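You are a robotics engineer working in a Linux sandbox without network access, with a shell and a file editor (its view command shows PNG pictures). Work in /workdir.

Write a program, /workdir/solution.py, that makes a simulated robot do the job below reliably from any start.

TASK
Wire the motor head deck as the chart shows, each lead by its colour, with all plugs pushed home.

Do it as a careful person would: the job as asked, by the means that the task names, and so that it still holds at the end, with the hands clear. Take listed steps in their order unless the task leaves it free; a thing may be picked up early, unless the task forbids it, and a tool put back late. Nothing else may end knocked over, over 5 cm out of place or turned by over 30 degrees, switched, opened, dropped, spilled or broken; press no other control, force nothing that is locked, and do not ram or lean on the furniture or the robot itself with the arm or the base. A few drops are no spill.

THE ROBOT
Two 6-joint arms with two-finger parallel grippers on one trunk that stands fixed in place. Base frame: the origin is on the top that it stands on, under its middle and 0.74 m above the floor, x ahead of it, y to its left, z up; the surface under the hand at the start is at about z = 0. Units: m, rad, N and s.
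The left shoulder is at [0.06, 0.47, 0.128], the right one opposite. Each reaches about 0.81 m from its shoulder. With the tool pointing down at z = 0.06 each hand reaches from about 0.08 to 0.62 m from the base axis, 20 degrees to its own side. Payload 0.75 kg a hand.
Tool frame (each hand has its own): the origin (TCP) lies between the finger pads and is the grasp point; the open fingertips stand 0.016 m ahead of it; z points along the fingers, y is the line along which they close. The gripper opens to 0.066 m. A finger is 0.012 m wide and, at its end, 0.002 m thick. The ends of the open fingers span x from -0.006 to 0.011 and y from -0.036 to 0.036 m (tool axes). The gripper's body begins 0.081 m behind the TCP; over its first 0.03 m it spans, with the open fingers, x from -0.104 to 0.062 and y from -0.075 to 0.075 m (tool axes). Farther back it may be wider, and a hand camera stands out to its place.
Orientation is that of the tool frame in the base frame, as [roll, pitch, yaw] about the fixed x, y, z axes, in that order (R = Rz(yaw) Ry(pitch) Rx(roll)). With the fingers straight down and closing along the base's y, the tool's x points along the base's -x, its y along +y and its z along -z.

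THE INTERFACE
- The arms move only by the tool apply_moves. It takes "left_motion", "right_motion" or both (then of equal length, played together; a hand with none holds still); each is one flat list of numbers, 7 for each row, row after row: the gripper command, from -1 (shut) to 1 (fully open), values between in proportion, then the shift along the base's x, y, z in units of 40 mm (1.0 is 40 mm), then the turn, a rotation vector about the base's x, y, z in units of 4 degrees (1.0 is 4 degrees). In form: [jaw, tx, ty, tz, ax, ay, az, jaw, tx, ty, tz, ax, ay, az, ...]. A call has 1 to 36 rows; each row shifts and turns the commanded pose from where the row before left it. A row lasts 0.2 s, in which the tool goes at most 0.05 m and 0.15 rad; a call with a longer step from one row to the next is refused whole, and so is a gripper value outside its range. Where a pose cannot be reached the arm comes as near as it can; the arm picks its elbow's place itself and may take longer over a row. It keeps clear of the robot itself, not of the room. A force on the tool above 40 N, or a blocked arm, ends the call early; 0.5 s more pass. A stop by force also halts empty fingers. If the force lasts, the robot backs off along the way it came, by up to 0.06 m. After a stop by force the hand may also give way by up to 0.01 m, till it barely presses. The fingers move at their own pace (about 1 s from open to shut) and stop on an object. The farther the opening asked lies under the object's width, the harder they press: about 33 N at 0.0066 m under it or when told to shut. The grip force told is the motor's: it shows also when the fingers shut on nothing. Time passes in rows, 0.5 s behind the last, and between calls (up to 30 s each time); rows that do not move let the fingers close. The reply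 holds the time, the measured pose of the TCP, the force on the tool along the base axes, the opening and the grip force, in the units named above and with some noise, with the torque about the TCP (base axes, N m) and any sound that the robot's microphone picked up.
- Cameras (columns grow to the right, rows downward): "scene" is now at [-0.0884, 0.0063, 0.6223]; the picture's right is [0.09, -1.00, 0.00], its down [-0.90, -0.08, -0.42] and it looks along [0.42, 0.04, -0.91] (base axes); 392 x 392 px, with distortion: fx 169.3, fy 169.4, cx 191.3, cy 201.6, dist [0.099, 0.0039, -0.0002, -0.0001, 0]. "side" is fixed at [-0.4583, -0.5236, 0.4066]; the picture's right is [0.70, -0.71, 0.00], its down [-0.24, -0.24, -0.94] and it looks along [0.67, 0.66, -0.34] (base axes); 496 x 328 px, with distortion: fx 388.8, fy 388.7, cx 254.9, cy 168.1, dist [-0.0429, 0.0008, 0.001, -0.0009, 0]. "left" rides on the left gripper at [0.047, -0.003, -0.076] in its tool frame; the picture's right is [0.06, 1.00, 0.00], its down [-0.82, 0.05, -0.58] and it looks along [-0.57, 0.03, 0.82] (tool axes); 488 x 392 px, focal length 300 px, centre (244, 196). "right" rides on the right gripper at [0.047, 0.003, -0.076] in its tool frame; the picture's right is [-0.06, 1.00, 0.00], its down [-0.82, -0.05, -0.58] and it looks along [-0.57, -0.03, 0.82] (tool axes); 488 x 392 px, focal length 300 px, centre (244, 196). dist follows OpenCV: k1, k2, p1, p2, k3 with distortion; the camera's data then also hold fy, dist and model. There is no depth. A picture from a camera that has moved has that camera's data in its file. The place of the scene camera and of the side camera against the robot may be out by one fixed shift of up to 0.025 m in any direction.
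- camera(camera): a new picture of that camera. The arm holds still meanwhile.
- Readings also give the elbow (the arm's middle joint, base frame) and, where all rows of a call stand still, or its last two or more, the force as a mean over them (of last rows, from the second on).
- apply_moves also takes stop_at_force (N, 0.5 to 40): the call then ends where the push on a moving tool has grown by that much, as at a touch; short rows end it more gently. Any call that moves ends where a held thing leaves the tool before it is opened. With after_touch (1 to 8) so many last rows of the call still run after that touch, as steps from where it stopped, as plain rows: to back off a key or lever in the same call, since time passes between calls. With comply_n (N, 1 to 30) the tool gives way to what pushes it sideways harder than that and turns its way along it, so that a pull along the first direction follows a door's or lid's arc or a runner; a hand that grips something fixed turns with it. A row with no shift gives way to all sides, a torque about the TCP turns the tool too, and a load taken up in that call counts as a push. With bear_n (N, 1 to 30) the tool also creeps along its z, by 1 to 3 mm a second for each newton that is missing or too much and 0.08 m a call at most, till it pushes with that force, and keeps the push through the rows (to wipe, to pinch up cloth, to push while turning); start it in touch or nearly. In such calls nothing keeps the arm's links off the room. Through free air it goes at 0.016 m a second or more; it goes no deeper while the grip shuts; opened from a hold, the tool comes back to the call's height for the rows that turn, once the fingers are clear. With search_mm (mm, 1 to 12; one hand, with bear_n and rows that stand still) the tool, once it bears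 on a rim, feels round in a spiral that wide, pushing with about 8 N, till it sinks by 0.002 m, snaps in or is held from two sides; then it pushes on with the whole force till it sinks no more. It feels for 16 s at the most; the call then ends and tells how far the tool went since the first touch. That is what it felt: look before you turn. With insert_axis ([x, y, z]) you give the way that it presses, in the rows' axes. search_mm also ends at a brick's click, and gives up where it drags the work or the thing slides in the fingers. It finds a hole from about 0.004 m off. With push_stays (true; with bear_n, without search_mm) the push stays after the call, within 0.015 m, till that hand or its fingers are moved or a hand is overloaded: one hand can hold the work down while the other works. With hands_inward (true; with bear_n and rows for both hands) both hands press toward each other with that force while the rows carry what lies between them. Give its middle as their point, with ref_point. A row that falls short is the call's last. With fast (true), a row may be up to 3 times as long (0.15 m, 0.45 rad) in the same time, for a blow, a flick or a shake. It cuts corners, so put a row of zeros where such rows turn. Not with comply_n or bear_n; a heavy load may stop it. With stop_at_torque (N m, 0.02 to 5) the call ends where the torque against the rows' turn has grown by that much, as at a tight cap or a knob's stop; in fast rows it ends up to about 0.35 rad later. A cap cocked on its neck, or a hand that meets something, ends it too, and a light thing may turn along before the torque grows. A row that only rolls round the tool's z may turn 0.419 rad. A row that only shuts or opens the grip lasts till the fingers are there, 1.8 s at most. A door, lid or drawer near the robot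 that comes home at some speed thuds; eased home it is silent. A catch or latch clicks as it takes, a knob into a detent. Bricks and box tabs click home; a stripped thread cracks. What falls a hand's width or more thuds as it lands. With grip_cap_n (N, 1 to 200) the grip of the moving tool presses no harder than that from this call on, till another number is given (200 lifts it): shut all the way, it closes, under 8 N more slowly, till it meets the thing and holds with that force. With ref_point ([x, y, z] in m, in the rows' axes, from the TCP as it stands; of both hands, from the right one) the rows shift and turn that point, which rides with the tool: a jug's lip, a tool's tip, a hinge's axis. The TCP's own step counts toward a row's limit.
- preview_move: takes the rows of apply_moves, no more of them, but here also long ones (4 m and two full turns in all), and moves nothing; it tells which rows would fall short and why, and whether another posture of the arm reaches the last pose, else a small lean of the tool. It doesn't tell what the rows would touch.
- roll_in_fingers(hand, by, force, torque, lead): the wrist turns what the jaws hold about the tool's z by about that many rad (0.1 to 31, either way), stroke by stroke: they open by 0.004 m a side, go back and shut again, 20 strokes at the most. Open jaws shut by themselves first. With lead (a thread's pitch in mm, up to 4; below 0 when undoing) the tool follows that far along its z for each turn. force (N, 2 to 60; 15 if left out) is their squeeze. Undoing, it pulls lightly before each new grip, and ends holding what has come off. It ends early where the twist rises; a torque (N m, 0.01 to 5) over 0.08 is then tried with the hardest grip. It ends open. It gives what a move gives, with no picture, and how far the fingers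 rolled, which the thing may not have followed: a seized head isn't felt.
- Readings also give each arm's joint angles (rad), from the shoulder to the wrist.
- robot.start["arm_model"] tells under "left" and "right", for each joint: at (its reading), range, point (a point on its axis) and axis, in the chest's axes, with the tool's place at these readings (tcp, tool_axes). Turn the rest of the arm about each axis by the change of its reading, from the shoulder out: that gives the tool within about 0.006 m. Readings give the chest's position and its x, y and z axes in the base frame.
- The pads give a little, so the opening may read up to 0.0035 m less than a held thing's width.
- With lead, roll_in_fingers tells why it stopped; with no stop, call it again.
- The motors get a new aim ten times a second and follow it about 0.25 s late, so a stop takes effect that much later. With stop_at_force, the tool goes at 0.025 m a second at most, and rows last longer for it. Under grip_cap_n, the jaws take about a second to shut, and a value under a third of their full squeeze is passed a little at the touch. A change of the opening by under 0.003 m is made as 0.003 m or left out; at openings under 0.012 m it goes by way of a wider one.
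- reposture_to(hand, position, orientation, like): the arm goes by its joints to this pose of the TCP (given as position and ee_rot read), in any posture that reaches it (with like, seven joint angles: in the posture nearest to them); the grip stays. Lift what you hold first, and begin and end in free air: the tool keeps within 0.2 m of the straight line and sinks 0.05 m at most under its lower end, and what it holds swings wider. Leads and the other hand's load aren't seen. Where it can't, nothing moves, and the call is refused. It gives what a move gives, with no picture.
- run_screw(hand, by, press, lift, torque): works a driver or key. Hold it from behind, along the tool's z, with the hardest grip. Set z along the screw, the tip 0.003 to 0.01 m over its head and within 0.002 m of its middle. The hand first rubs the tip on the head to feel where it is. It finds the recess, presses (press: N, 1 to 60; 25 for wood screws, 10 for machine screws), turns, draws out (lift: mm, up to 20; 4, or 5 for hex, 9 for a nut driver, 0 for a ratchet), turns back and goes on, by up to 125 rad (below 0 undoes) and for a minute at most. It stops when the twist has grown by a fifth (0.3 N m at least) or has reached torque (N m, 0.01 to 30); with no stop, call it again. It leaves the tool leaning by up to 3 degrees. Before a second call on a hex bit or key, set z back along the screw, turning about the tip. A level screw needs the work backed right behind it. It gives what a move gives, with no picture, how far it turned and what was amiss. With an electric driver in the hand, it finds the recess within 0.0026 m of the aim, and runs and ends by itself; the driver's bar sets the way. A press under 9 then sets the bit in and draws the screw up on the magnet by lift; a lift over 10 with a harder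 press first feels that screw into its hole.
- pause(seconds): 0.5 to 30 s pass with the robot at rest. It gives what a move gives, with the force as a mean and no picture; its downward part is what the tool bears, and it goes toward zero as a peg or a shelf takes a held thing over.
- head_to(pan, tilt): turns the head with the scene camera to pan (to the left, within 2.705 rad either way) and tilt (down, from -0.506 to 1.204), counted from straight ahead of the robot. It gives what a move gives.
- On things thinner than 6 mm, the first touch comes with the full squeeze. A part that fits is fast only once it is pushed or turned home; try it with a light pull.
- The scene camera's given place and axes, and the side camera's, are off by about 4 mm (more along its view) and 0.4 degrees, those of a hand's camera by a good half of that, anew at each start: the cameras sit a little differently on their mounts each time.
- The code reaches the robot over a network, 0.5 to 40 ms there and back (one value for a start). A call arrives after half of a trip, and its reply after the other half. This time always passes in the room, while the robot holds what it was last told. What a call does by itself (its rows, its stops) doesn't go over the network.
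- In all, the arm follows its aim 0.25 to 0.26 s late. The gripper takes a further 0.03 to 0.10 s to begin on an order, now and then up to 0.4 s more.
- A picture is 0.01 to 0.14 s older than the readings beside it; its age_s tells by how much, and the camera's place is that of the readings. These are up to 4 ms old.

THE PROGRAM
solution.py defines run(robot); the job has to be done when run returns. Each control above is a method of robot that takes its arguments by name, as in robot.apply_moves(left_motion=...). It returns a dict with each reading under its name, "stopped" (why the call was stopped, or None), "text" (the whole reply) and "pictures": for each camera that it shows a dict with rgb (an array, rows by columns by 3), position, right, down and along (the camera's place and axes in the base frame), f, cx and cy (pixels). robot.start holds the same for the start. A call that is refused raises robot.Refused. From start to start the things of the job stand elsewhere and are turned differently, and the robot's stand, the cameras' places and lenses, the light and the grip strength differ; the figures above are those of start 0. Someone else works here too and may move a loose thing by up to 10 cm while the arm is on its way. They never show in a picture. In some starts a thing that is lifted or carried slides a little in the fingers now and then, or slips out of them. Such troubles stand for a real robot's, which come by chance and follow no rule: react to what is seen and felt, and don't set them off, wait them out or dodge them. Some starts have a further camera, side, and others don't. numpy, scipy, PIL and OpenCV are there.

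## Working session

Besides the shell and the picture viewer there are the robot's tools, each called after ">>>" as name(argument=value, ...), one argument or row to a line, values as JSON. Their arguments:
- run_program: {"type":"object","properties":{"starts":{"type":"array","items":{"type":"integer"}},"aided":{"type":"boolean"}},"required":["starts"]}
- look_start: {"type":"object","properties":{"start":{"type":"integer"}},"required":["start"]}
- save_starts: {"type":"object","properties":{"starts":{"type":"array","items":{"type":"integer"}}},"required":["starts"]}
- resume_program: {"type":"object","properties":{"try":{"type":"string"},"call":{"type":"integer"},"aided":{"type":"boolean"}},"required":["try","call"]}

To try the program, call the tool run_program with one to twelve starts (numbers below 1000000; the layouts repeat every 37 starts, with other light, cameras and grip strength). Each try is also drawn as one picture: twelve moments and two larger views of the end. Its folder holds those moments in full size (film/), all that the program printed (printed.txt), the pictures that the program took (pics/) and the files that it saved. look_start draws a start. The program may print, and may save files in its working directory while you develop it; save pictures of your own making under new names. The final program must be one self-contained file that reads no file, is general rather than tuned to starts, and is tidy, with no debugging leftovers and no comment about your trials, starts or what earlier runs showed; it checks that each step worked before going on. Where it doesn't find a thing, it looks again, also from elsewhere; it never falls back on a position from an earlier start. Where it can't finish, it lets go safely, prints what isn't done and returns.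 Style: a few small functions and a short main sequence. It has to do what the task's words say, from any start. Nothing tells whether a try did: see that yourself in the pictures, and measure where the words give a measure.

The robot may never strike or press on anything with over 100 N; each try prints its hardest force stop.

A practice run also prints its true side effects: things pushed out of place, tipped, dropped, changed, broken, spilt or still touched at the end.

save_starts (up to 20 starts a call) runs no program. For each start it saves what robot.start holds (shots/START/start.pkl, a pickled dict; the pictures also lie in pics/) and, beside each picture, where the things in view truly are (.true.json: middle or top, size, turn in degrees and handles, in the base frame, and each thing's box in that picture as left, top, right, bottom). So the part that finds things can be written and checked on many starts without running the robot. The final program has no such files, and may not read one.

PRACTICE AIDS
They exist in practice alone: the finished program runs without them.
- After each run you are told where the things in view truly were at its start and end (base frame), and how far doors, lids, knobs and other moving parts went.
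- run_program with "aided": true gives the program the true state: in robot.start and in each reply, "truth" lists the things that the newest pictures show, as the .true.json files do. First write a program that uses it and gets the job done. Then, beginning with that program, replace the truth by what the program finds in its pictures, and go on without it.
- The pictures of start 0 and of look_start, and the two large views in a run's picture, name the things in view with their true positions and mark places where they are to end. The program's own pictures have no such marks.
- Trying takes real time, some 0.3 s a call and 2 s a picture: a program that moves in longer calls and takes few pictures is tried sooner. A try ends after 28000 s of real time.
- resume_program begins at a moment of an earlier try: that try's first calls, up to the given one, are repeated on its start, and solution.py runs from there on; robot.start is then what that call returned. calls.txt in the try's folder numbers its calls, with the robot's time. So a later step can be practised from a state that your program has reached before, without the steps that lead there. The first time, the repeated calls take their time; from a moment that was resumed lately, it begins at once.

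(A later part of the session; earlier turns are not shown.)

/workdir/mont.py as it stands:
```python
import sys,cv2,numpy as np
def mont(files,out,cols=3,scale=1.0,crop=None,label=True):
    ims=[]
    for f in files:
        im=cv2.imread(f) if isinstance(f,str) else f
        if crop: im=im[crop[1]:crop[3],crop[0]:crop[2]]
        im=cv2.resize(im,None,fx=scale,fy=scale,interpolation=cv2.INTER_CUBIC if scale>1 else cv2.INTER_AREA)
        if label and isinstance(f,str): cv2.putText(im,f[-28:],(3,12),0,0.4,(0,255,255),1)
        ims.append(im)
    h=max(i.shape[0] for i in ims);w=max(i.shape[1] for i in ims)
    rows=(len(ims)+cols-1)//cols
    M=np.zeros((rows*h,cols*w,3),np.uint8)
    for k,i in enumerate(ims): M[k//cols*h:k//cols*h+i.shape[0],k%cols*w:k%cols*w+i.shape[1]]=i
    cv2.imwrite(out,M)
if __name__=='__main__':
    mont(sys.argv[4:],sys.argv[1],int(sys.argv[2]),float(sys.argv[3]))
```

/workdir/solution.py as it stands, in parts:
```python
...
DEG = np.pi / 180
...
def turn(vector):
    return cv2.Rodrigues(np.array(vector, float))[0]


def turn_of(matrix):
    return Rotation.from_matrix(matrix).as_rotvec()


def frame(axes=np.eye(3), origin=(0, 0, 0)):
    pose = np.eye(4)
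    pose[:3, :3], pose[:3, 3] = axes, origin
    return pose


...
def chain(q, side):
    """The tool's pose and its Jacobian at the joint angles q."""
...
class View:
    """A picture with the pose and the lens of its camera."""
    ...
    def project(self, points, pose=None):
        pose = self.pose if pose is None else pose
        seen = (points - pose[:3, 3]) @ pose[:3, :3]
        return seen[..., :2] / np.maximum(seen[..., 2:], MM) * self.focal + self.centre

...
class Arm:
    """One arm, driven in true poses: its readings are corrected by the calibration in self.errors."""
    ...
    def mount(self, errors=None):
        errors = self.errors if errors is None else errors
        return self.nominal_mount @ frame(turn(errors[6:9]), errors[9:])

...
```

```bash
cd /workdir; cat > dev/lg.py <<'E'
import pickle,cv2,numpy as np
np.set_printoptions(precision=2,suppress=True,linewidth=200)
def load(run):
    L=pickle.load(open(f'/workdir/runs/{run}/log.pkl','rb'))
    return L
def pic(l):
    c,p=next(iter(l['reply']['pictures'].items())); p=dict(p); p['rgb']=cv2.imdecode(p['rgb'],1); return p
def things(l):
    t=l['reply'].get('truth') or []
    return t['things'] if isinstance(t,dict) else t
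E
cat > tmp/t3.py <<'E'
import sys; sys.path[:0]=['.','dev']
from lg import *
for r in ('015_start0','015_start4'):
    L=load(r)
    for l in [l for l in L if 'q0' in l][:30]:
        print(l['side'],'moved',((l['q']-l['q0'])*1e3).round(),'left',((l['aim']-l['q'])*1e3).round())
E
python3 tmp/t3.py
```

```text
1 moved [  805.  -342.   584.     0. -1106.  -240.] left [ 32.  27.  18. -42. -53.  49.]
1 moved [-16.  72. -35.  14. -34. -39.] left [ 12.  34.  -6. -34. -37.  38.]
1 moved [ 21. -42.   6. -12.  28.  32.] left [ 30.  19.  15. -46. -37.  61.]
1 moved [ 79. -88.  49. -42.  37.  99.] left [ 28.  17.  19. -47. -38.  62.]
1 moved [-49.  51.  -6.  24. -35. -59.] left [ 14.  32.  -2. -36. -42.  38.]
1 moved [ 35.  65. -36. -19. -28.  45.] left [ 29.  30.  -3. -45. -41.  60.]
1 moved [-14. -41.   0.  10.  33. -23.] left [ 19.  17.   9. -41. -31.  51.]
1 moved [  0. -36. -25.  -3.  72.   6.] left [ 37.  12.   3. -49. -31.  69.]
1 moved [-58.  31.  25.  33. -73. -79.] left [ 19.  28.  14. -39. -39.  47.]
1 moved [103.   0. -49. -52.  57. 131.] left [ 27.  25.  -0. -48. -32.  63.]
1 moved [ 103.  838. -965.  -60.  129.  134.] left [ 12.  11. -22. -28.   3.  29.]
1 moved [-21.   3. -28.  14.  40. -26.] left [  2. -12. -14. -27.   3.  17.]
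1 moved [ 32.  -3.  42. -15. -43.  35.] left [  8. -11.   4. -31. -11.  30.]
1 moved [ 17. -40.  12.  -9.  24.  21.] left [ 12. -11.   2. -30.  -4.  31.]
1 moved [-21.  29. -28.   9.  -7. -21.] left [  1.  17. -20. -25.  -5.  16.]
1 moved [ 0.  2. -5.  3. 14. -3.] left [ -0.   0. -14. -27.  -6.  16.]
1 moved [  0.  -2.  28.   0. -26.   0.] left [  6. -10.   4. -31. -12.  25.]
1 moved [ -14.   42. -112.    7.   58.  -18.] left [  3.  16. -21. -28.  -3.  20.]
1 moved [ 14. -15.  66.  -7. -37.  19.] left [ 13. -10.   2. -33. -13.  31.]
1 moved [-49. -35.  70.  19. -38. -49.] left [  6.  -7.  -2. -27. -11.  15.]
-1 moved [  510.  -441.   639.  -166. -1018.  -519.] left [ 25. -11.  25. -17. -40.  16.]
-1 moved [ 12.  87. -11.  -4. -68.   7.] left [ 19.   8.   1. -14. -44.  13.]
-1 moved [ 16. -66.   0.  -5.  58.  21.] left [ 23. -11.  16. -22. -31.  22.]
-1 moved [-136.   -4.    7.   72.   -4. -183.] left [ 11.   2.  18. -13. -38.  11.]
-1 moved [ 91.   6.   0. -47.  -1. 126.] left [ 23.   0.   9. -22. -39.  20.]
-1 moved [132. -41. -16. -77.  64. 169.] left [ 25.  -4.  -2. -18. -32.  25.]
-1 moved [-103.   53.   -3.   56.  -70. -138.] left [ 15.   3.  15. -12. -35.  16.]
-1 moved [ 68.  17.  30. -34. -49.  91.] left [ 27.   1.  24. -24. -41.  32.]
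-1 moved [ -94.  -38.   -6.   48.   69. -126.] left [ 10. -11.   7. -11. -35.  12.]
-1 moved [ 70. -21.  35. -35. -35.  93.] left [ 23.  -9.  25. -21. -36.  27.]
1 moved [  518.  -420.   658.  -171. -1071.  -489.] left [ -9.  12.   4.   5. -15. -31.]
1 moved [-28.  68. -34.  19. -25. -58.] left [-18.  23. -22.   8.  -8. -24.]
1 moved [ 24. -44.   7. -19.  21.  44.] left [ -2.   9.  -1.   3.  -1. -12.]
1 moved [ 79. -92.  51. -42.  46.  94.] left [ -5.  12.   1.   3. -12.  -6.]
1 moved [-59.  50.  -2.  37. -39. -82.] left [ -9.  28. -24.   1. -11.  -7.]
1 moved [ 43.  65. -35. -23. -31.  65.] left [ -1.  26. -27.  -4.  -7.  -5.]
1 moved [ -5. -42.  -1.   0.  42. -11.] left [-21.  14. -14.   9.  -7. -27.]
1 moved [ 18. -37. -23. -19.  62.  33.] left [-21.  10. -21.  18.   4. -35.]
1 moved [ -81.   30.   17.   47.  -61. -111.] left [-16.  27.  -2.  13. -17. -25.]
1 moved [100.   5. -45. -52.  51. 131.] left [ -4.  19. -20.   4.  -4. -10.]
1 moved [  87.  831. -974.  -41.  152.  104.] left [ -3.  12. -33.   6.   9. -13.]
1 moved [-23.   5. -42.  13.  50. -31.] left [-11. -13. -12.   8.  -1. -20.]
1 moved [ 26.  -2.  47.  -9. -55.  24.] left [  1. -13.   2.  -2.  -3.   3.]
1 moved [ 20. -40.  20.  -9.  19.  25.] left [  2. -13.  -8.  -1.   9.   0.]
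1 moved [-23.  32. -25.   9.  -4. -26.] left [ -7.  12. -33.   4.   5. -10.]
1 moved [ 0.  1. -3.  0.  4.  0.] left [ -8.  -4. -29.   5.  14. -12.]
1 moved [  0.  -1.  31.   0. -26.   0.] left [ -2. -15. -15.   1.   7.  -3.]
1 moved [  -5.   43. -115.    2.   61.   -6.] left [-14.  10. -36.   8.  14. -20.]
1 moved [ 12. -17.  66.  -4. -39.  13.] left [ -2. -14. -13.   0.   6.  -3.]
1 moved [-49. -31.  66.  18. -35. -49.] left [-10. -16. -13.   8.   5. -19.]
-1 moved [  829.  -344.   573.   -33. -1105.  -182.] left [  9.  21.  -6.  -2. -16.  -2.]
-1 moved [  5. 104. -16.  -2. -80.  -5.] left [ 10.  23. -24.  -1.  -8.   7.]
-1 moved [ 19. -76.  -2.  -5.  68.  23.] left [ 11.  14.  -8. -10.  -6.  14.]
-1 moved [-141.    1.    7.   79.   -7. -191.] left [ 4. 22. -5. -7. -9. 11.]
-1 moved [ 94.   4.  -2. -56.   1. 129.] left [ 13.  22. -12.  -8. -12.  17.]
-1 moved [143. -35.  -8. -79.  49. 187.] left [  4.  12. -31.  -1.   9.   4.]
-1 moved [ -94.   45.    1.   51.  -57. -122.] left [-15.  27. -18.   9.  -6. -21.]
-1 moved [ 66.  11.  34. -42. -47.  94.] left [ -0.  31. -14.   6. -14.  -8.]
-1 moved [-110.  -42.   -6.   71.   62. -160.] left [ -2.  23. -30.  -4.  -1.   6.]
-1 moved [ 65. -16.  35. -36. -27.  96.] left [ 16.  20. -13. -13. -10.  18.]
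```

```bash
cd /workdir; cat > tmp/t3.py <<'E'
import sys; sys.path[:0]=['.','dev']
from lg import *
from solution import *
for r in ('0',):
    L=load('015_start'+r); S=pickle.load(open(f'shots/{r}/start.pkl','rb'))
    for h,sg in(('left',1),):
        P=lambda d: frame(Rotation.from_euler('xyz',d[h+'_ee_rot']).as_matrix(),d[h+'_position'])
        T=P(S)
        for l in L:
            if l.get('call')=='apply_moves' and h+'_motion' in l['args']:
                rows=np.reshape(l['args'][h+'_motion'],(-1,7))
                for w in rows: T=frame(turn(w[4:]*4*DEG)@T[:3,:3],T[:3,3]+w[1:4]*.04)
                d=l['reply']; M=P(d); q=np.delete(d[h+'_joint angles'],2); J=chain(q,sg)[1]
                e=np.r_[T[:3,3]-M[:3,3],turn_of(T[:3,:3]@M[:3,:3].T)]
                tau=-J.T@np.r_[d[h+'_ft_force'],d[h+'_torque']]
                print('%2d'%len(rows),'err',(e*1e3).round(1),'dq',(np.linalg.solve(J,e)*1e3).round(),'tau/k',(tau/Arm.STIFFNESS*1e3).round())
E
python3 tmp/t3.py
```

```text
 8 err [  0.9   1.8  -6.7  18.5 -10.4  -5.9] dq [ 11.  -2.  24. -21. -20.   3.] tau/k [-0.  1.  3. -2.  3. -5.]
 7 err [ -0.4  -1.6  -3.   -6.5 -28.9 -19. ] dq [ 14. -13.  29. -28. -33.  -8.] tau/k [ 3. -1. -4.  2. -7. -5.]
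 4 err [  0.2  -0.1  -2.9 -15.2 -32.6   1.2] dq [ 12. -16.  29. -22. -43.  15.] tau/k [ 0. -1.  3.  0.  5. -4.]
 7 err [  0.8  -3.8  -1.5 -24.  -34.5 -21. ] dq [ 12. -15.  27. -22. -49.   0.] tau/k [ 3. -1. -5.  2. -7. -4.]
 6 err [ -0.6  -5.3  -1.2 -44.9 -27.3 -24.6] dq [ 10. -24.  44. -13. -72.   9.] tau/k [-1. -1. -5. -5. -9. -5.]
19 err [  2.7  -2.1  -2.8   9.  -16.2   3.3] dq [  3.  15. -17. -16.   4.   6.] tau/k [-1. -1. -5. -0. -7.  3.]
 7 err [-1.8 -0.7  2.5 -8.4  4.   1.1] dq [ 2. -5. -1.  6. -1.  2.] tau/k [-0. -1.  4. -0.  7.  2.]
 6 err [  3.4  -3.5  -0.9 -14.8  20.   10.8] dq [-14.  10. -10.  24.  -7.  -4.] tau/k [-0. -2. -5.  2. -7.  5.]
 5 err [  4.3  -2.5  -2.2 -27.6  16.2  11.6] dq [-17.  -2.  13.  25. -32.  -6.] tau/k [-1.  1. -2. -1. -5. -1.]
16 err [  1.7   3.   -6.8  21.1 -13.3  -2.8] dq [  8.  -3.  25. -25. -22.   3.] tau/k [-1.  1.  4. -2.  4. -2.]
 7 err [ 0.4 -7.4 -4.  10.  10.3 -3.7] dq [ 13.  32. -12.   5.  -9.   7.] tau/k [-1.  0. -2.  1. -2.  1.]
 5 err [  3.4  -3.5  -5.2  11.5  -3.5 -13.9] dq [ 11.  21. -10. -13.  -7.  -4.] tau/k [-1. -0. -3. -1. -3. -4.]
 5 err [ -1.    0.9  -6.3  16.8   1.7 -10.2] dq [ 10.   2.  21. -16. -18.   2.] tau/k [-1. -0.  2. -2.  3. -6.]
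10 err [  0.7  -4.5  -8.4   4.7 -20.6  -3.2] dq [ 31.  24.  16. -37. -49.  42.] tau/k [ 1.  2.  6.  1.  5. -2.]
 1 err [  6.7  -6.   -3.2   2.  -20.7  10.7] dq [ 11.  32.  -9. -33. -35.  36.] tau/k [-1. -1. -3. -2. -4. -2.]
 1 err [ -0.1  -2.2  -6.9   8.4 -17.2   9.6] dq [ 30.  15.  15. -44. -34.  58.] tau/k [1. 0. 2. 1. 3. 4.]
 1 err [  0.9  -1.4  -7.2   7.6 -19.2  11.6] dq [ 28.  15.  18. -45. -35.  59.] tau/k [1. 1. 2. 2. 2. 1.]
 1 err [  5.8  -6.   -3.1  -0.5 -23.3  10.2] dq [ 15.  30.  -4. -37. -39.  41.] tau/k [-0. -1. -3. -0. -3. -2.]
 1 err [  2.9  -7.7  -3.1  -4.3 -22.9   8.4] dq [ 28.  28.  -3. -42. -39.  57.] tau/k [ 1. -1. -5.  3. -6.  5.]
 1 err [  2.6  -1.9  -4.3   5.2 -19.4  12.4] dq [ 18.  15.   7. -40. -28.  48.] tau/k [-1.  1.  3. -2.  4. -4.]
 1 err [  1.5  -5.3  -0.4  -5.1 -27.6  12.5] dq [ 36.   9.   0. -48. -29.  67.] tau/k [ 0. -2. -3.  1. -0.  2.]
 1 err [  2.4  -1.6  -8.5  13.  -13.   11. ] dq [ 17.  25.  13. -36. -36.  42.] tau/k [-2.  2.  3. -3.  2. -0.]
 1 err [  2.8  -5.9  -2.8   0.7 -23.   15.1] dq [ 29.  23.  -2. -46. -30.  62.] tau/k [ 1. -1. -3.  2. -2.  2.]
 7 err [  0.8  -4.9   2.9  -2.1 -20.    9.8] dq [ 11.  10. -21. -29.   4.  28.] tau/k [-1. -1. -3. -1. -5.  3.]
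 1 err [  4.2  -0.9  12.8 -17.2 -29.   10.4] dq [  2. -14. -15. -26.   2.  17.] tau/k [ 0. -5. -3. -1. -1. -4.]
 1 err [  0.5  -0.9   6.6 -13.5 -24.9   9.8] dq [  9. -13.   3. -29. -10.  27.] tau/k [1. 0. 5. 2. 8. 3.]
 1 err [ -0.9   0.    6.1  -8.  -22.7  12.4] dq [ 12. -13.   3. -31.  -3.  32.] tau/k [-1.  2.  7.  1.  9.  7.]
 1 err [  5.6  -4.6   0.9  -3.8 -20.8   8. ] dq [  1.  15. -22. -23.  -4.  14.] tau/k [ 0. -1. -6. -1. -8. -5.]
 1 err [  6.1  -1.9   6.6 -12.  -26.6   9.4] dq [ -1.  -2. -14. -25.  -5.  14.] tau/k [ 0. -3. -5. -0. -4. -3.]
 1 err [  2.2  -0.3   6.5 -13.5 -29.   10.5] dq [  7. -13.   4. -32. -13.  26.] tau/k [-0.  1.  6. -0.  9.  1.]
 1 err [  5.6  -4.    1.1  -1.1 -22.9  11.6] dq [  2.  15. -23. -28.  -1.  19.] tau/k [-3. -2. -5. -3. -7.  0.]
 1 err [ -0.8  -2.2   6.6 -14.5 -27.7   8.7] dq [ 13. -12.   2. -32. -12.  30.] tau/k [ 3. -1.  5.  3.  8.  6.]
 1 err [  2.5  -0.8   6.3  -9.8 -26.    2.3] dq [  4.  -9.  -2. -25.  -8.  13.] tau/k [ 1.  2.  6.  1.  7. -1.]
10 err [  1.5   0.7  -7.2  18.7 -13.3  -0.8] dq [ 16.   0.  25. -23. -24.  13.] tau/k [ 1.  0.  3.  5.  3. -4.]
```

```bash
cd /workdir; cat > tmp/t3.py <<'E'
import sys; sys.path[:0]=['.','dev']
from lg import *
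import cv2
D=[]
for r in ('0','4','12','16'):
    L=[l for l in load('015_start'+r) if 'q0' in l]
    for g in range(4):
        G=L[g*10+1:g*10+10]; mv=np.array([l['q']-l['q0'] for l in G])*1e3; lf=np.array([l['aim']-l['q'] for l in G])*1e3; q=np.array([l['q'] for l in G])*1e3
        out=[];sd=[]
        for j in range(6):
            k=abs(mv[:,j])>4
            A=np.c_[np.ones(k.sum()),np.sign(mv[k,j])]; x=np.linalg.lstsq(A,lf[k,j],rcond=None)[0]; out.append(x[1]); sd.append((lf[k,j]-A@x).std())
            D+= [(j,m,l-x[0],g) for m,l in zip(mv[:,j],lf[:,j])]
        print(r,g,np.round(out,1),np.round(sd,1))
im=np.full((800,1500,3),255,np.uint8)
for j,m,l,g in D:
    cx,cy=250+j%3*500,200+j//3*400
    cv2.line(im,(cx-240,cy),(cx+240,cy),(200,200,200));cv2.line(im,(cx,cy-190),(cx,cy+190),(200,200,200))
    cv2.circle(im,(int(cx+np.clip(m*3,-240,240)),int(cy-l*8)),3,(255,0,0) if g%2 else (0,0,255),-1)
cv2.imwrite('tmp/a.png',im)
E
python3 tmp/t3.py
```

```text
0 0 [6.5 7.6 8.8 4.5 2.9 9.7] [2.3 2.5 2.8 2.2 2.5 4.5]
0 1 [ 4.  13.1  9.7  2.3  4.   6.7] [1.8 1.3 2.6 1.3 3.1 1.5]
0 2 [5.8 4.9 9.9 4.7 2.9 5.2] [2.4 4.2 3.2 1.8 2.7 4.9]
0 3 [ 5.  13.5 12.8  3.6  5.3  6. ] [1.4 3.5 5.  1.3 3.4 2.5]
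4 0 [ 4.6  6.7 10.7  1.4  3.5  3.4] [6.2 2.8 2.  6.4 4.6 9.7]
4 1 [5.3 8.7 8.9 4.  2.5 8.7] [2.2 8.1 8.2 1.5 4.9 3.7]
4 2 [6.7 4.3 8.9 2.2 5.2 4.1] [ 6.6  4.   3.5  6.9  4.4 11.4]
4 3 [ 3.4 12.   9.4  0.9  4.4  4.2] [1.2 2.7 5.1 3.  2.9 2.2]
12 0 [5.  6.8 9.2 1.2 4.1 3.4] [4.4 3.2 2.7 3.3 3.5 5.7]
12 1 [ 3.8 13.   9.2  2.2  4.1  5.2] [1.4 4.4 8.6 1.4 5.7 1.7]
12 2 [ 7.8  6.5 11.6  5.7  4.9 11.9] [2.7 2.  6.9 4.  5.7 4.8]
12 3 [ 2.9 10.6  7.3  2.6  2.2  6.3] [2.2 4.3 6.9 2.8 3.2 2.8]
16 0 [ 6.5  6.7 10.2  3.   4.4  6.4] [2.2 1.7 1.5 2.2 3.8 3.2]
16 1 [ 4.3  9.5 11.2  2.7  4.   6.6] [1.9 7.3 3.2 0.7 2.6 1.2]
16 2 [3.3 8.7 7.6 1.5 5.1 3.3] [4.4 3.  2.3 4.6 2.4 6.8]
16 3 [ 2.3 12.2 10.9  1.8  2.3  5.2] [1.5 2.1 2.2 1.1 1.6 2.7]
```

View /workdir/tmp/a.png

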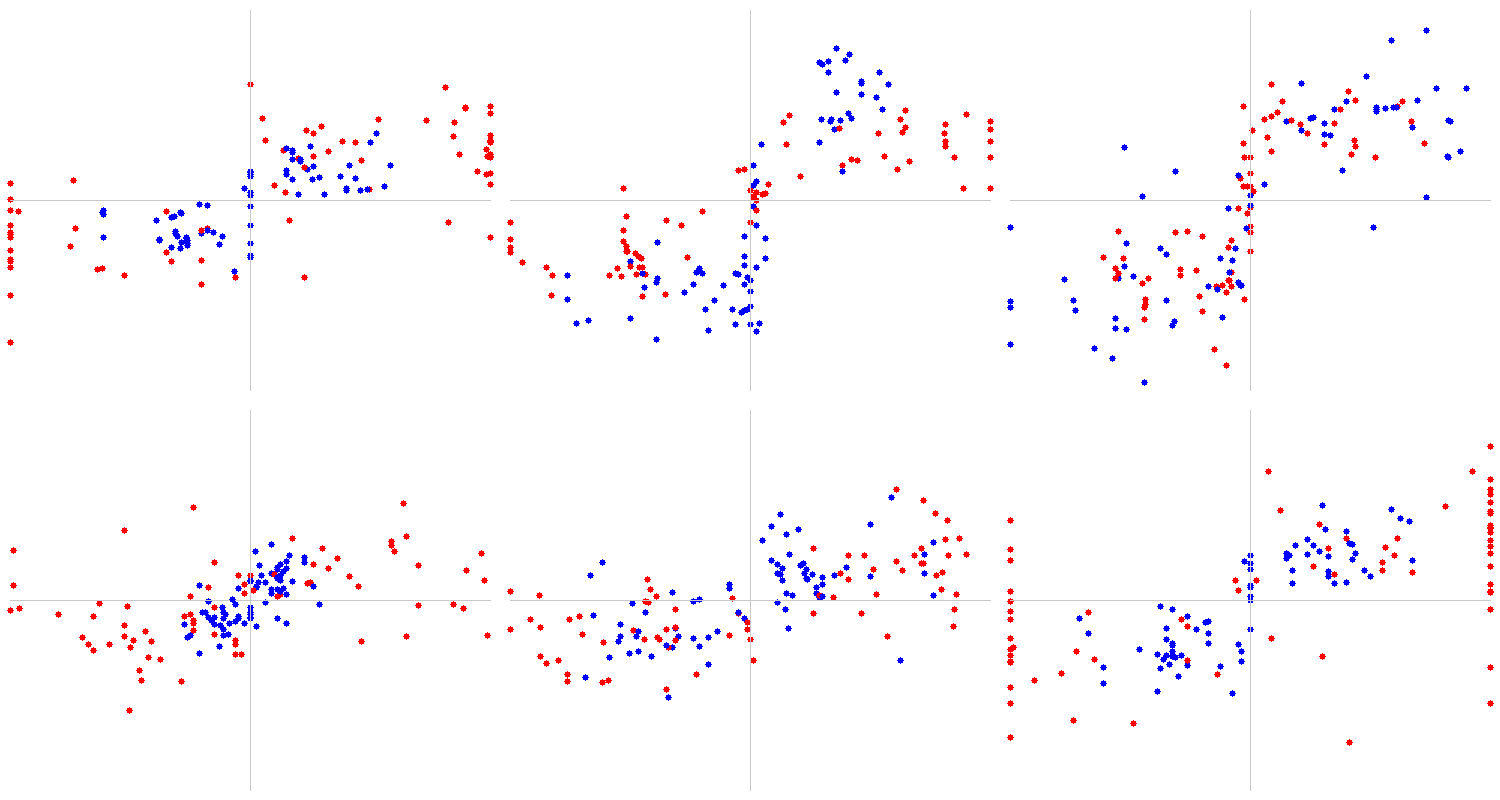

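```bash
cd /workdir; cat > tmp/t3.py <<'E'
import sys; sys.path[:0]=['.','dev']
from lg import *
from solution import *
for r in ('4',):
    L=load('015_start'+r); S=pickle.load(open(f'shots/{r}/start.pkl','rb'))
    for h,sg in(('left',1),('right',-1)):
        P=lambda d: frame(Rotation.from_euler('xyz',d[h+'_ee_rot']).as_matrix(),d[h+'_position'])
        T=P(S);M0=T
        for l in L:
            if l.get('call')=='apply_moves' and h+'_motion' in l['args']:
                rows=np.reshape(l['args'][h+'_motion'],(-1,7))
                for w in rows: T=frame(turn(w[4:]*4*DEG)@T[:3,:3],T[:3,3]+w[1:4]*.04)
                d=l['reply']; M=P(d); q=np.delete(d[h+'_joint angles'],2); J=chain(q,sg)[1]
                e=np.r_[T[:3,3]-M[:3,3],turn_of(T[:3,:3]@M[:3,:3].T)]
                tau=-J.T@np.r_[d[h+'_ft_force'],d[h+'_torque']]
                if len(rows)==1: print('%.1f'%d['t'],'cmd',(rows.sum(0)[1:4]*40).round(1),'went',((M-M0)[:3,3]*1e3).round(1),'err',(e*1e3).round(1),'dq',(np.linalg.solve(J,e)*1e3).round(),'tau',tau)
                M0=M
E
python3 tmp/t3.py
```

```text
60.9 cmd [ 18.5 -12.7   1.8] went [13.  -8.9 -3.3] err [ 8.  -4.6  1.8 -6.4 -6.5 -0.3] dq [-18.  25. -21.  10. -10. -26.] tau [-0.16 -0.48 -1.1  -0.02 -0.47 -0.01]
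61.6 cmd [-14.6   6.4   3.2] went [-7.5  2.4  7.2] err [ 0.8 -0.6 -2.2  5.8  2.1 -6.6] dq [ -3.  12.  -1.   3.  -3. -12.] tau [0.26 0.18 0.8  0.12 0.45 0.03]
62.4 cmd [-23.7  11.4   0.1] went [-24.2  12.2   0.8] err [ 1.3 -1.4 -2.9  2.4 -0.1  1. ] dq [ -0.  14.   2.  -1. -14.  -0.] tau [0.3  0.1  0.7  0.17 0.42 0.01]
63.1 cmd [17.6 -6.8 -3.2] went [12.1 -1.4 -8.4] err [ 6.8 -6.9  2.2 -6.1 -5.1  3.6] dq [ -8.  31. -24.   3. -14.  -7.] tau [ 0.02 -0.43 -1.31  0.09 -0.67  0.  ]
63.9 cmd [  0.8 -17.1  -1.6] went [  2.  -16.3  -2.1] err [ 5.6 -7.6  2.8 -3.4 -9.2 -5.8] dq [ -0.  28. -27.  -4.  -9.  -5.] tau [ 0.24 -0.34 -1.01  0.18 -0.48  0.02]
64.6 cmd [-2.4 11.   6.8] went [-2.9  6.   8.1] err [ 6.1 -2.6  1.5 -6.3 -4.8  0.4] dq [-21.  15. -13.  11.  -8. -27.] tau [-0.33 -0.26 -0.06 -0.26  0.13 -0.06]
65.3 cmd [-6.   1.9 16. ] went [-4.7  3.4 12.2] err [  4.8  -4.1   5.3 -11.6  -3.5  -8.2] dq [-18.  10. -21.  17.   2. -34.] tau [ 0.29 -0.31 -0.58  0.21 -0.13  0.02]
66.0 cmd [ 15.3   3.1 -18.1] went [15.7  1.4 -8.2] err [ 4.4 -2.4 -4.6  3.1  3.7 -0.1] dq [-13.  28.  -2.  11. -20. -21.] tau [-0.18  0.29  0.57 -0.13  0.12  0.  ]
66.8 cmd [-15.  -15.3  17.6] went [-14.2 -12.   10.5] err [ 3.6 -5.7  2.5 -4.3 -2.1 -4. ] dq [ -3.  21. -21.   4.  -4.  -9.] tau [ 0.06 -0.39 -1.31  0.11 -0.58  0.04]
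69.5 cmd [10.3  8.9 15.3] went [8.3 3.2 8.9] err [  5.2  -0.5  11.2 -25.  -12.1  -5.9] dq [-11. -13. -12.   8.  -2. -20.] tau [ 0.05 -0.38 -0.52  0.03 -0.21 -0.02]
70.2 cmd [-16.   -3.9 -17.5] went [-10.5  -4.3 -12.8] err [ -0.3  -0.    6.6 -13.7  -7.1   2. ] dq [  1. -13.   2.  -2.  -4.   4.] tau [-0.69 -0.2   0.77 -0.24  0.62  0.03]
70.9 cmd [-12.5   5.2  14.3] went [-11.6   5.7  12. ] err [ -1.2  -0.5   8.9 -11.5  -5.6  -2.5] dq [  3. -13.  -9.  -1.   8.   1.] tau [0.14 0.09 1.23 0.04 0.89 0.05]
71.7 cmd [19.  -8.6 -9.6] went [12.5 -3.5 -5.9] err [  5.4  -5.5   5.2 -14.8  -7.1  -2. ] dq [ -6.  12. -31.   3.   3.  -9.] tau [-0.07 -0.03 -0.98 -0.   -0.73 -0.02]
72.4 cmd [-1.   3.2  6. ] went [ 0.   0.4 -0.3] err [  4.4  -2.7  11.5 -18.5  -9.   -3.1] dq [ -7.  -4. -28.   4.  12. -11.] tau [-0.2  -0.25  0.17 -0.06  0.22 -0.  ]
73.1 cmd [-4.5  3.5 -8. ] went [-1.   2.5 -8.9] err [  1.   -1.7  12.3 -19.9  -9.4  -0.7] dq [ -0. -15. -15.   0.   8.  -1.] tau [0.33 0.36 1.49 0.09 0.88 0.  ]
73.9 cmd [ 15.8 -16.3  10.3] went [  8.9 -14.9  15.8] err [  7.8  -3.1   6.9 -11.8  -4.5  -4.1] dq [-14.  11. -36.   8.  14. -20.] tau [-0.23 -0.15 -0.91 -0.09 -0.61 -0.02]
74.6 cmd [-15.1   7.5  -8.2] went [ -8.3   5.7 -12.7] err [  1.   -1.3  11.4 -18.2  -9.2  -1. ] dq [ -1. -14. -13.  -0.   7.  -2.] tau [0.07 0.45 1.47 0.04 0.87 0.02]
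75.3 cmd [17.9 19.9 -5.2] went [15.  19.  -5.9] err [  3.9  -0.4  12.1 -21.4 -11.   -7.2] dq [ -9. -15. -14.   7.   5. -19.] tau [ 0.37  0.4   1.31  0.07  0.77 -0.01]
86.1 cmd [ 10.6  19.8 -10.2] went [  8.6  16.5 -15. ] err [ 2.6  7.7  2.9  8.6 -2.6  1.3] dq [  7.  21. -23.  -0.  -7.   7.] tau [-0.14 -0.34 -1.01 -0.03 -0.5   0.04]
86.9 cmd [-11.6 -12.1  12.2] went [-9.6 -7.6 15.2] err [ 0.7  3.2 -0.1  0.7 -2.4 -2.2] dq [ 9. 11. -6. -9. -7. 16.] tau [0.18 0.31 1.   0.12 0.52 0.03]
87.6 cmd [ 22.4 -16.3  -4.8] went [ 21.4 -14.8  -2.2] err [ 1.6  1.7 -2.7 -5.9  3.1 -3.9] dq [ 2. 18. -3. -5. -8.  8.] tau [ 0.05  0.28  0.57 -0.02  0.15 -0.03]
88.4 cmd [-14.2  13.6   2.1] went [-13.7   9.8  -0.7] err [ 1.2  5.5  0.1  4.2 -2.4 -0.1] dq [ 12.  18. -10.  -6. -12.  15.] tau [-0.07 -0.13 -0.75 -0.01 -0.37  0.04]
89.2 cmd [-23.8   8.2  16. ] went [-24.6   7.7   8.7] err [ 2.   6.   7.4  9.2 -3.9  0.1] dq [  4.   8. -28.  -1.  10.   4.] tau [ 0.02 -0.34 -0.87 -0.04 -0.34 -0.02]
89.9 cmd [ 22.8  -2.5 -15. ] went [19.   0.2 -7.9] err [ 5.8  3.3  0.3 -1.1  0.8 -0.8] dq [-18.  24. -17.  10.  -6. -23.] tau [-0.28  0.01 -0.25 -0.18 -0.2  -0.03]
90.6 cmd [-14.6   6.6 -13.2] went [-11.2   4.9 -10.4] err [ 2.3  5.  -2.5 -2.2  5.3  2.5] dq [ -4.  29. -11.   8. -14. -10.] tau [ 0.31  0.09 -0.03  0.15 -0.13  0.01]
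91.7 cmd [ 15.1 -16.8  15. ] went [ 11.3 -17.8   7.1] err [ 6.1  6.   5.4  9.6 -6.4 -9.3] dq [ -6.  18. -27.  -2.  -3.   5.] tau [ 0.09 -0.25 -0.7   0.1  -0.24  0.04]
92.4 cmd [-17.6   0.6 -11.1] went [-11.9   1.3  -6.3] err [ 0.4  5.3  0.6  1.6 -5.3  3.7] dq [ 17.  17. -11. -13.  -9.  20.] tau [0.15 0.13 0.75 0.14 0.36 0.04]
95.1 cmd [-22.1  -5.8  -1.9] went [-20.6   0.1  -7.9] err [  1.2   2.7  10.3  22.9 -10.4  -4.6] dq [  1. -12. -12.  -5.  -1.   8.] tau [-0.4  -0.18  0.74 -0.06  0.55  0.05]
95.8 cmd [14.9 11.3  1.8] went [10.9  9.2  6.5] err [ 5.2  4.8  5.6  8.3 -6.7 -6. ] dq [ -5.  12. -34.  -3.  12.   1.] tau [ 0.34 -0.29 -1.02  0.07 -0.57 -0.03]
96.5 cmd [13.7  4.7 -1.3] went [14.1  4.6 -3.1] err [ 4.9  4.9  7.4  9.  -8.1 -3.8] dq [ -3.  11. -38.  -4.  16.  -0.] tau [-0.08 -0.37 -1.33 -0.07 -0.79 -0.02]
97.3 cmd [-4.5 -4.7  6.4] went [-0.2 -1.7 -0.7] err [ 0.6  1.9 14.6 19.8 -9.1 -4.4] dq [  1. -15. -21.  -3.  15.   6.] tau [-0.28 -0.1   0.61 -0.11  0.49 -0.02]
98.0 cmd [-11.    0.2 -15.8] went [-10.   -1.2 -13.6] err [-0.4  3.3 12.3 26.1 -6.6 -2.3] dq [  3. -15. -13.   2.   2.   5.] tau [ 0.23 -0.44  0.69  0.14  0.61  0.04]
98.8 cmd [12.6 -4.8  9.2] went [ 7.7 -6.2  5.2] err [  4.5   4.7  16.3  30.6 -11.2  -2.3] dq [ -5. -10. -32.   4.   9.  -5.] tau [-0.61 -0.81 -0.82 -0.23 -0.24 -0.01]
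99.5 cmd [-22.9  -7.   13.4] went [-18.8  -3.9  20.2] err [ 0.4  1.6  9.5 15.5 -4.6 -5.2] dq [  1.  -9. -15.  -1.   8.   6.] tau [-0.37 -0.32  0.77 -0.11  0.68 -0.  ]
100.2 cmd [ 19.3   5.5 -12. ] went [14.7  0.  -7.3] err [ 5.   7.2  4.8 12.9 -4.6  0. ] dq [ -4.  17. -38.   4.   7.  -6.] tau [ 0.03 -0.08 -1.06 -0.02 -0.75  0.  ]
101.0 cmd [-5.8 11.1 -0.1] went [-1.6 11.4 -0.3] err [ 0.8  6.9  5.  10.7 -1.9 -2.8] dq [  4.  13. -34.   0.  10.   6.] tau [ 0.28 -0.53 -1.45  0.04 -0.83  0.03]
```

```bash
cd /workdir; cat > tmp/t4.py <<'E'
import sys; sys.path[:0]=['.','dev']
from lg import *
from solution import *
from mont import mont
ims=[]
for r in ('0','4','12','16'):
    L=load('015_start'+r); S=pickle.load(open(f'shots/{r}/start.pkl','rb'))
    E=[l for l in L if 'errors' in l][0]['errors']
    class Rb: start=S
    for k,(h,sg) in enumerate((('left',1),('right',-1))):
        a=Arm(Rb,h,sg); a.errors=E[k]
        P=[pic(l) for l in L if l.get('call')=='camera' and l['args']['camera']==h]
        mx=np.max([p['rgb'].mean(2) for p in P[:8]],0); v=View(P[0])
        im=cv2.cvtColor(mx.astype('u1'),cv2.COLOR_GRAY2BGR); big=cv2.resize(im,None,fx=4,fy=4,interpolation=cv2.INTER_CUBIC)
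        for M,c in((a.mount(),(0,0,255)),(a.nominal_mount,(255,0,0))):
            for p in v.project(np.array([[x,y,.016] for x in(-.006,.006) for y in(-.033,.033)]),M): cv2.circle(big,tuple(((p+.5)*4).astype(int)),3,c,-1)
        ims.append(np.hstack([big[100*4:190*4,115*4:175*4],big[100*4:190*4,310*4:370*4]]))
mont(ims,'tmp/a.png',4,1)
E
python3 tmp/t4.py
```

```text
(no output)
```

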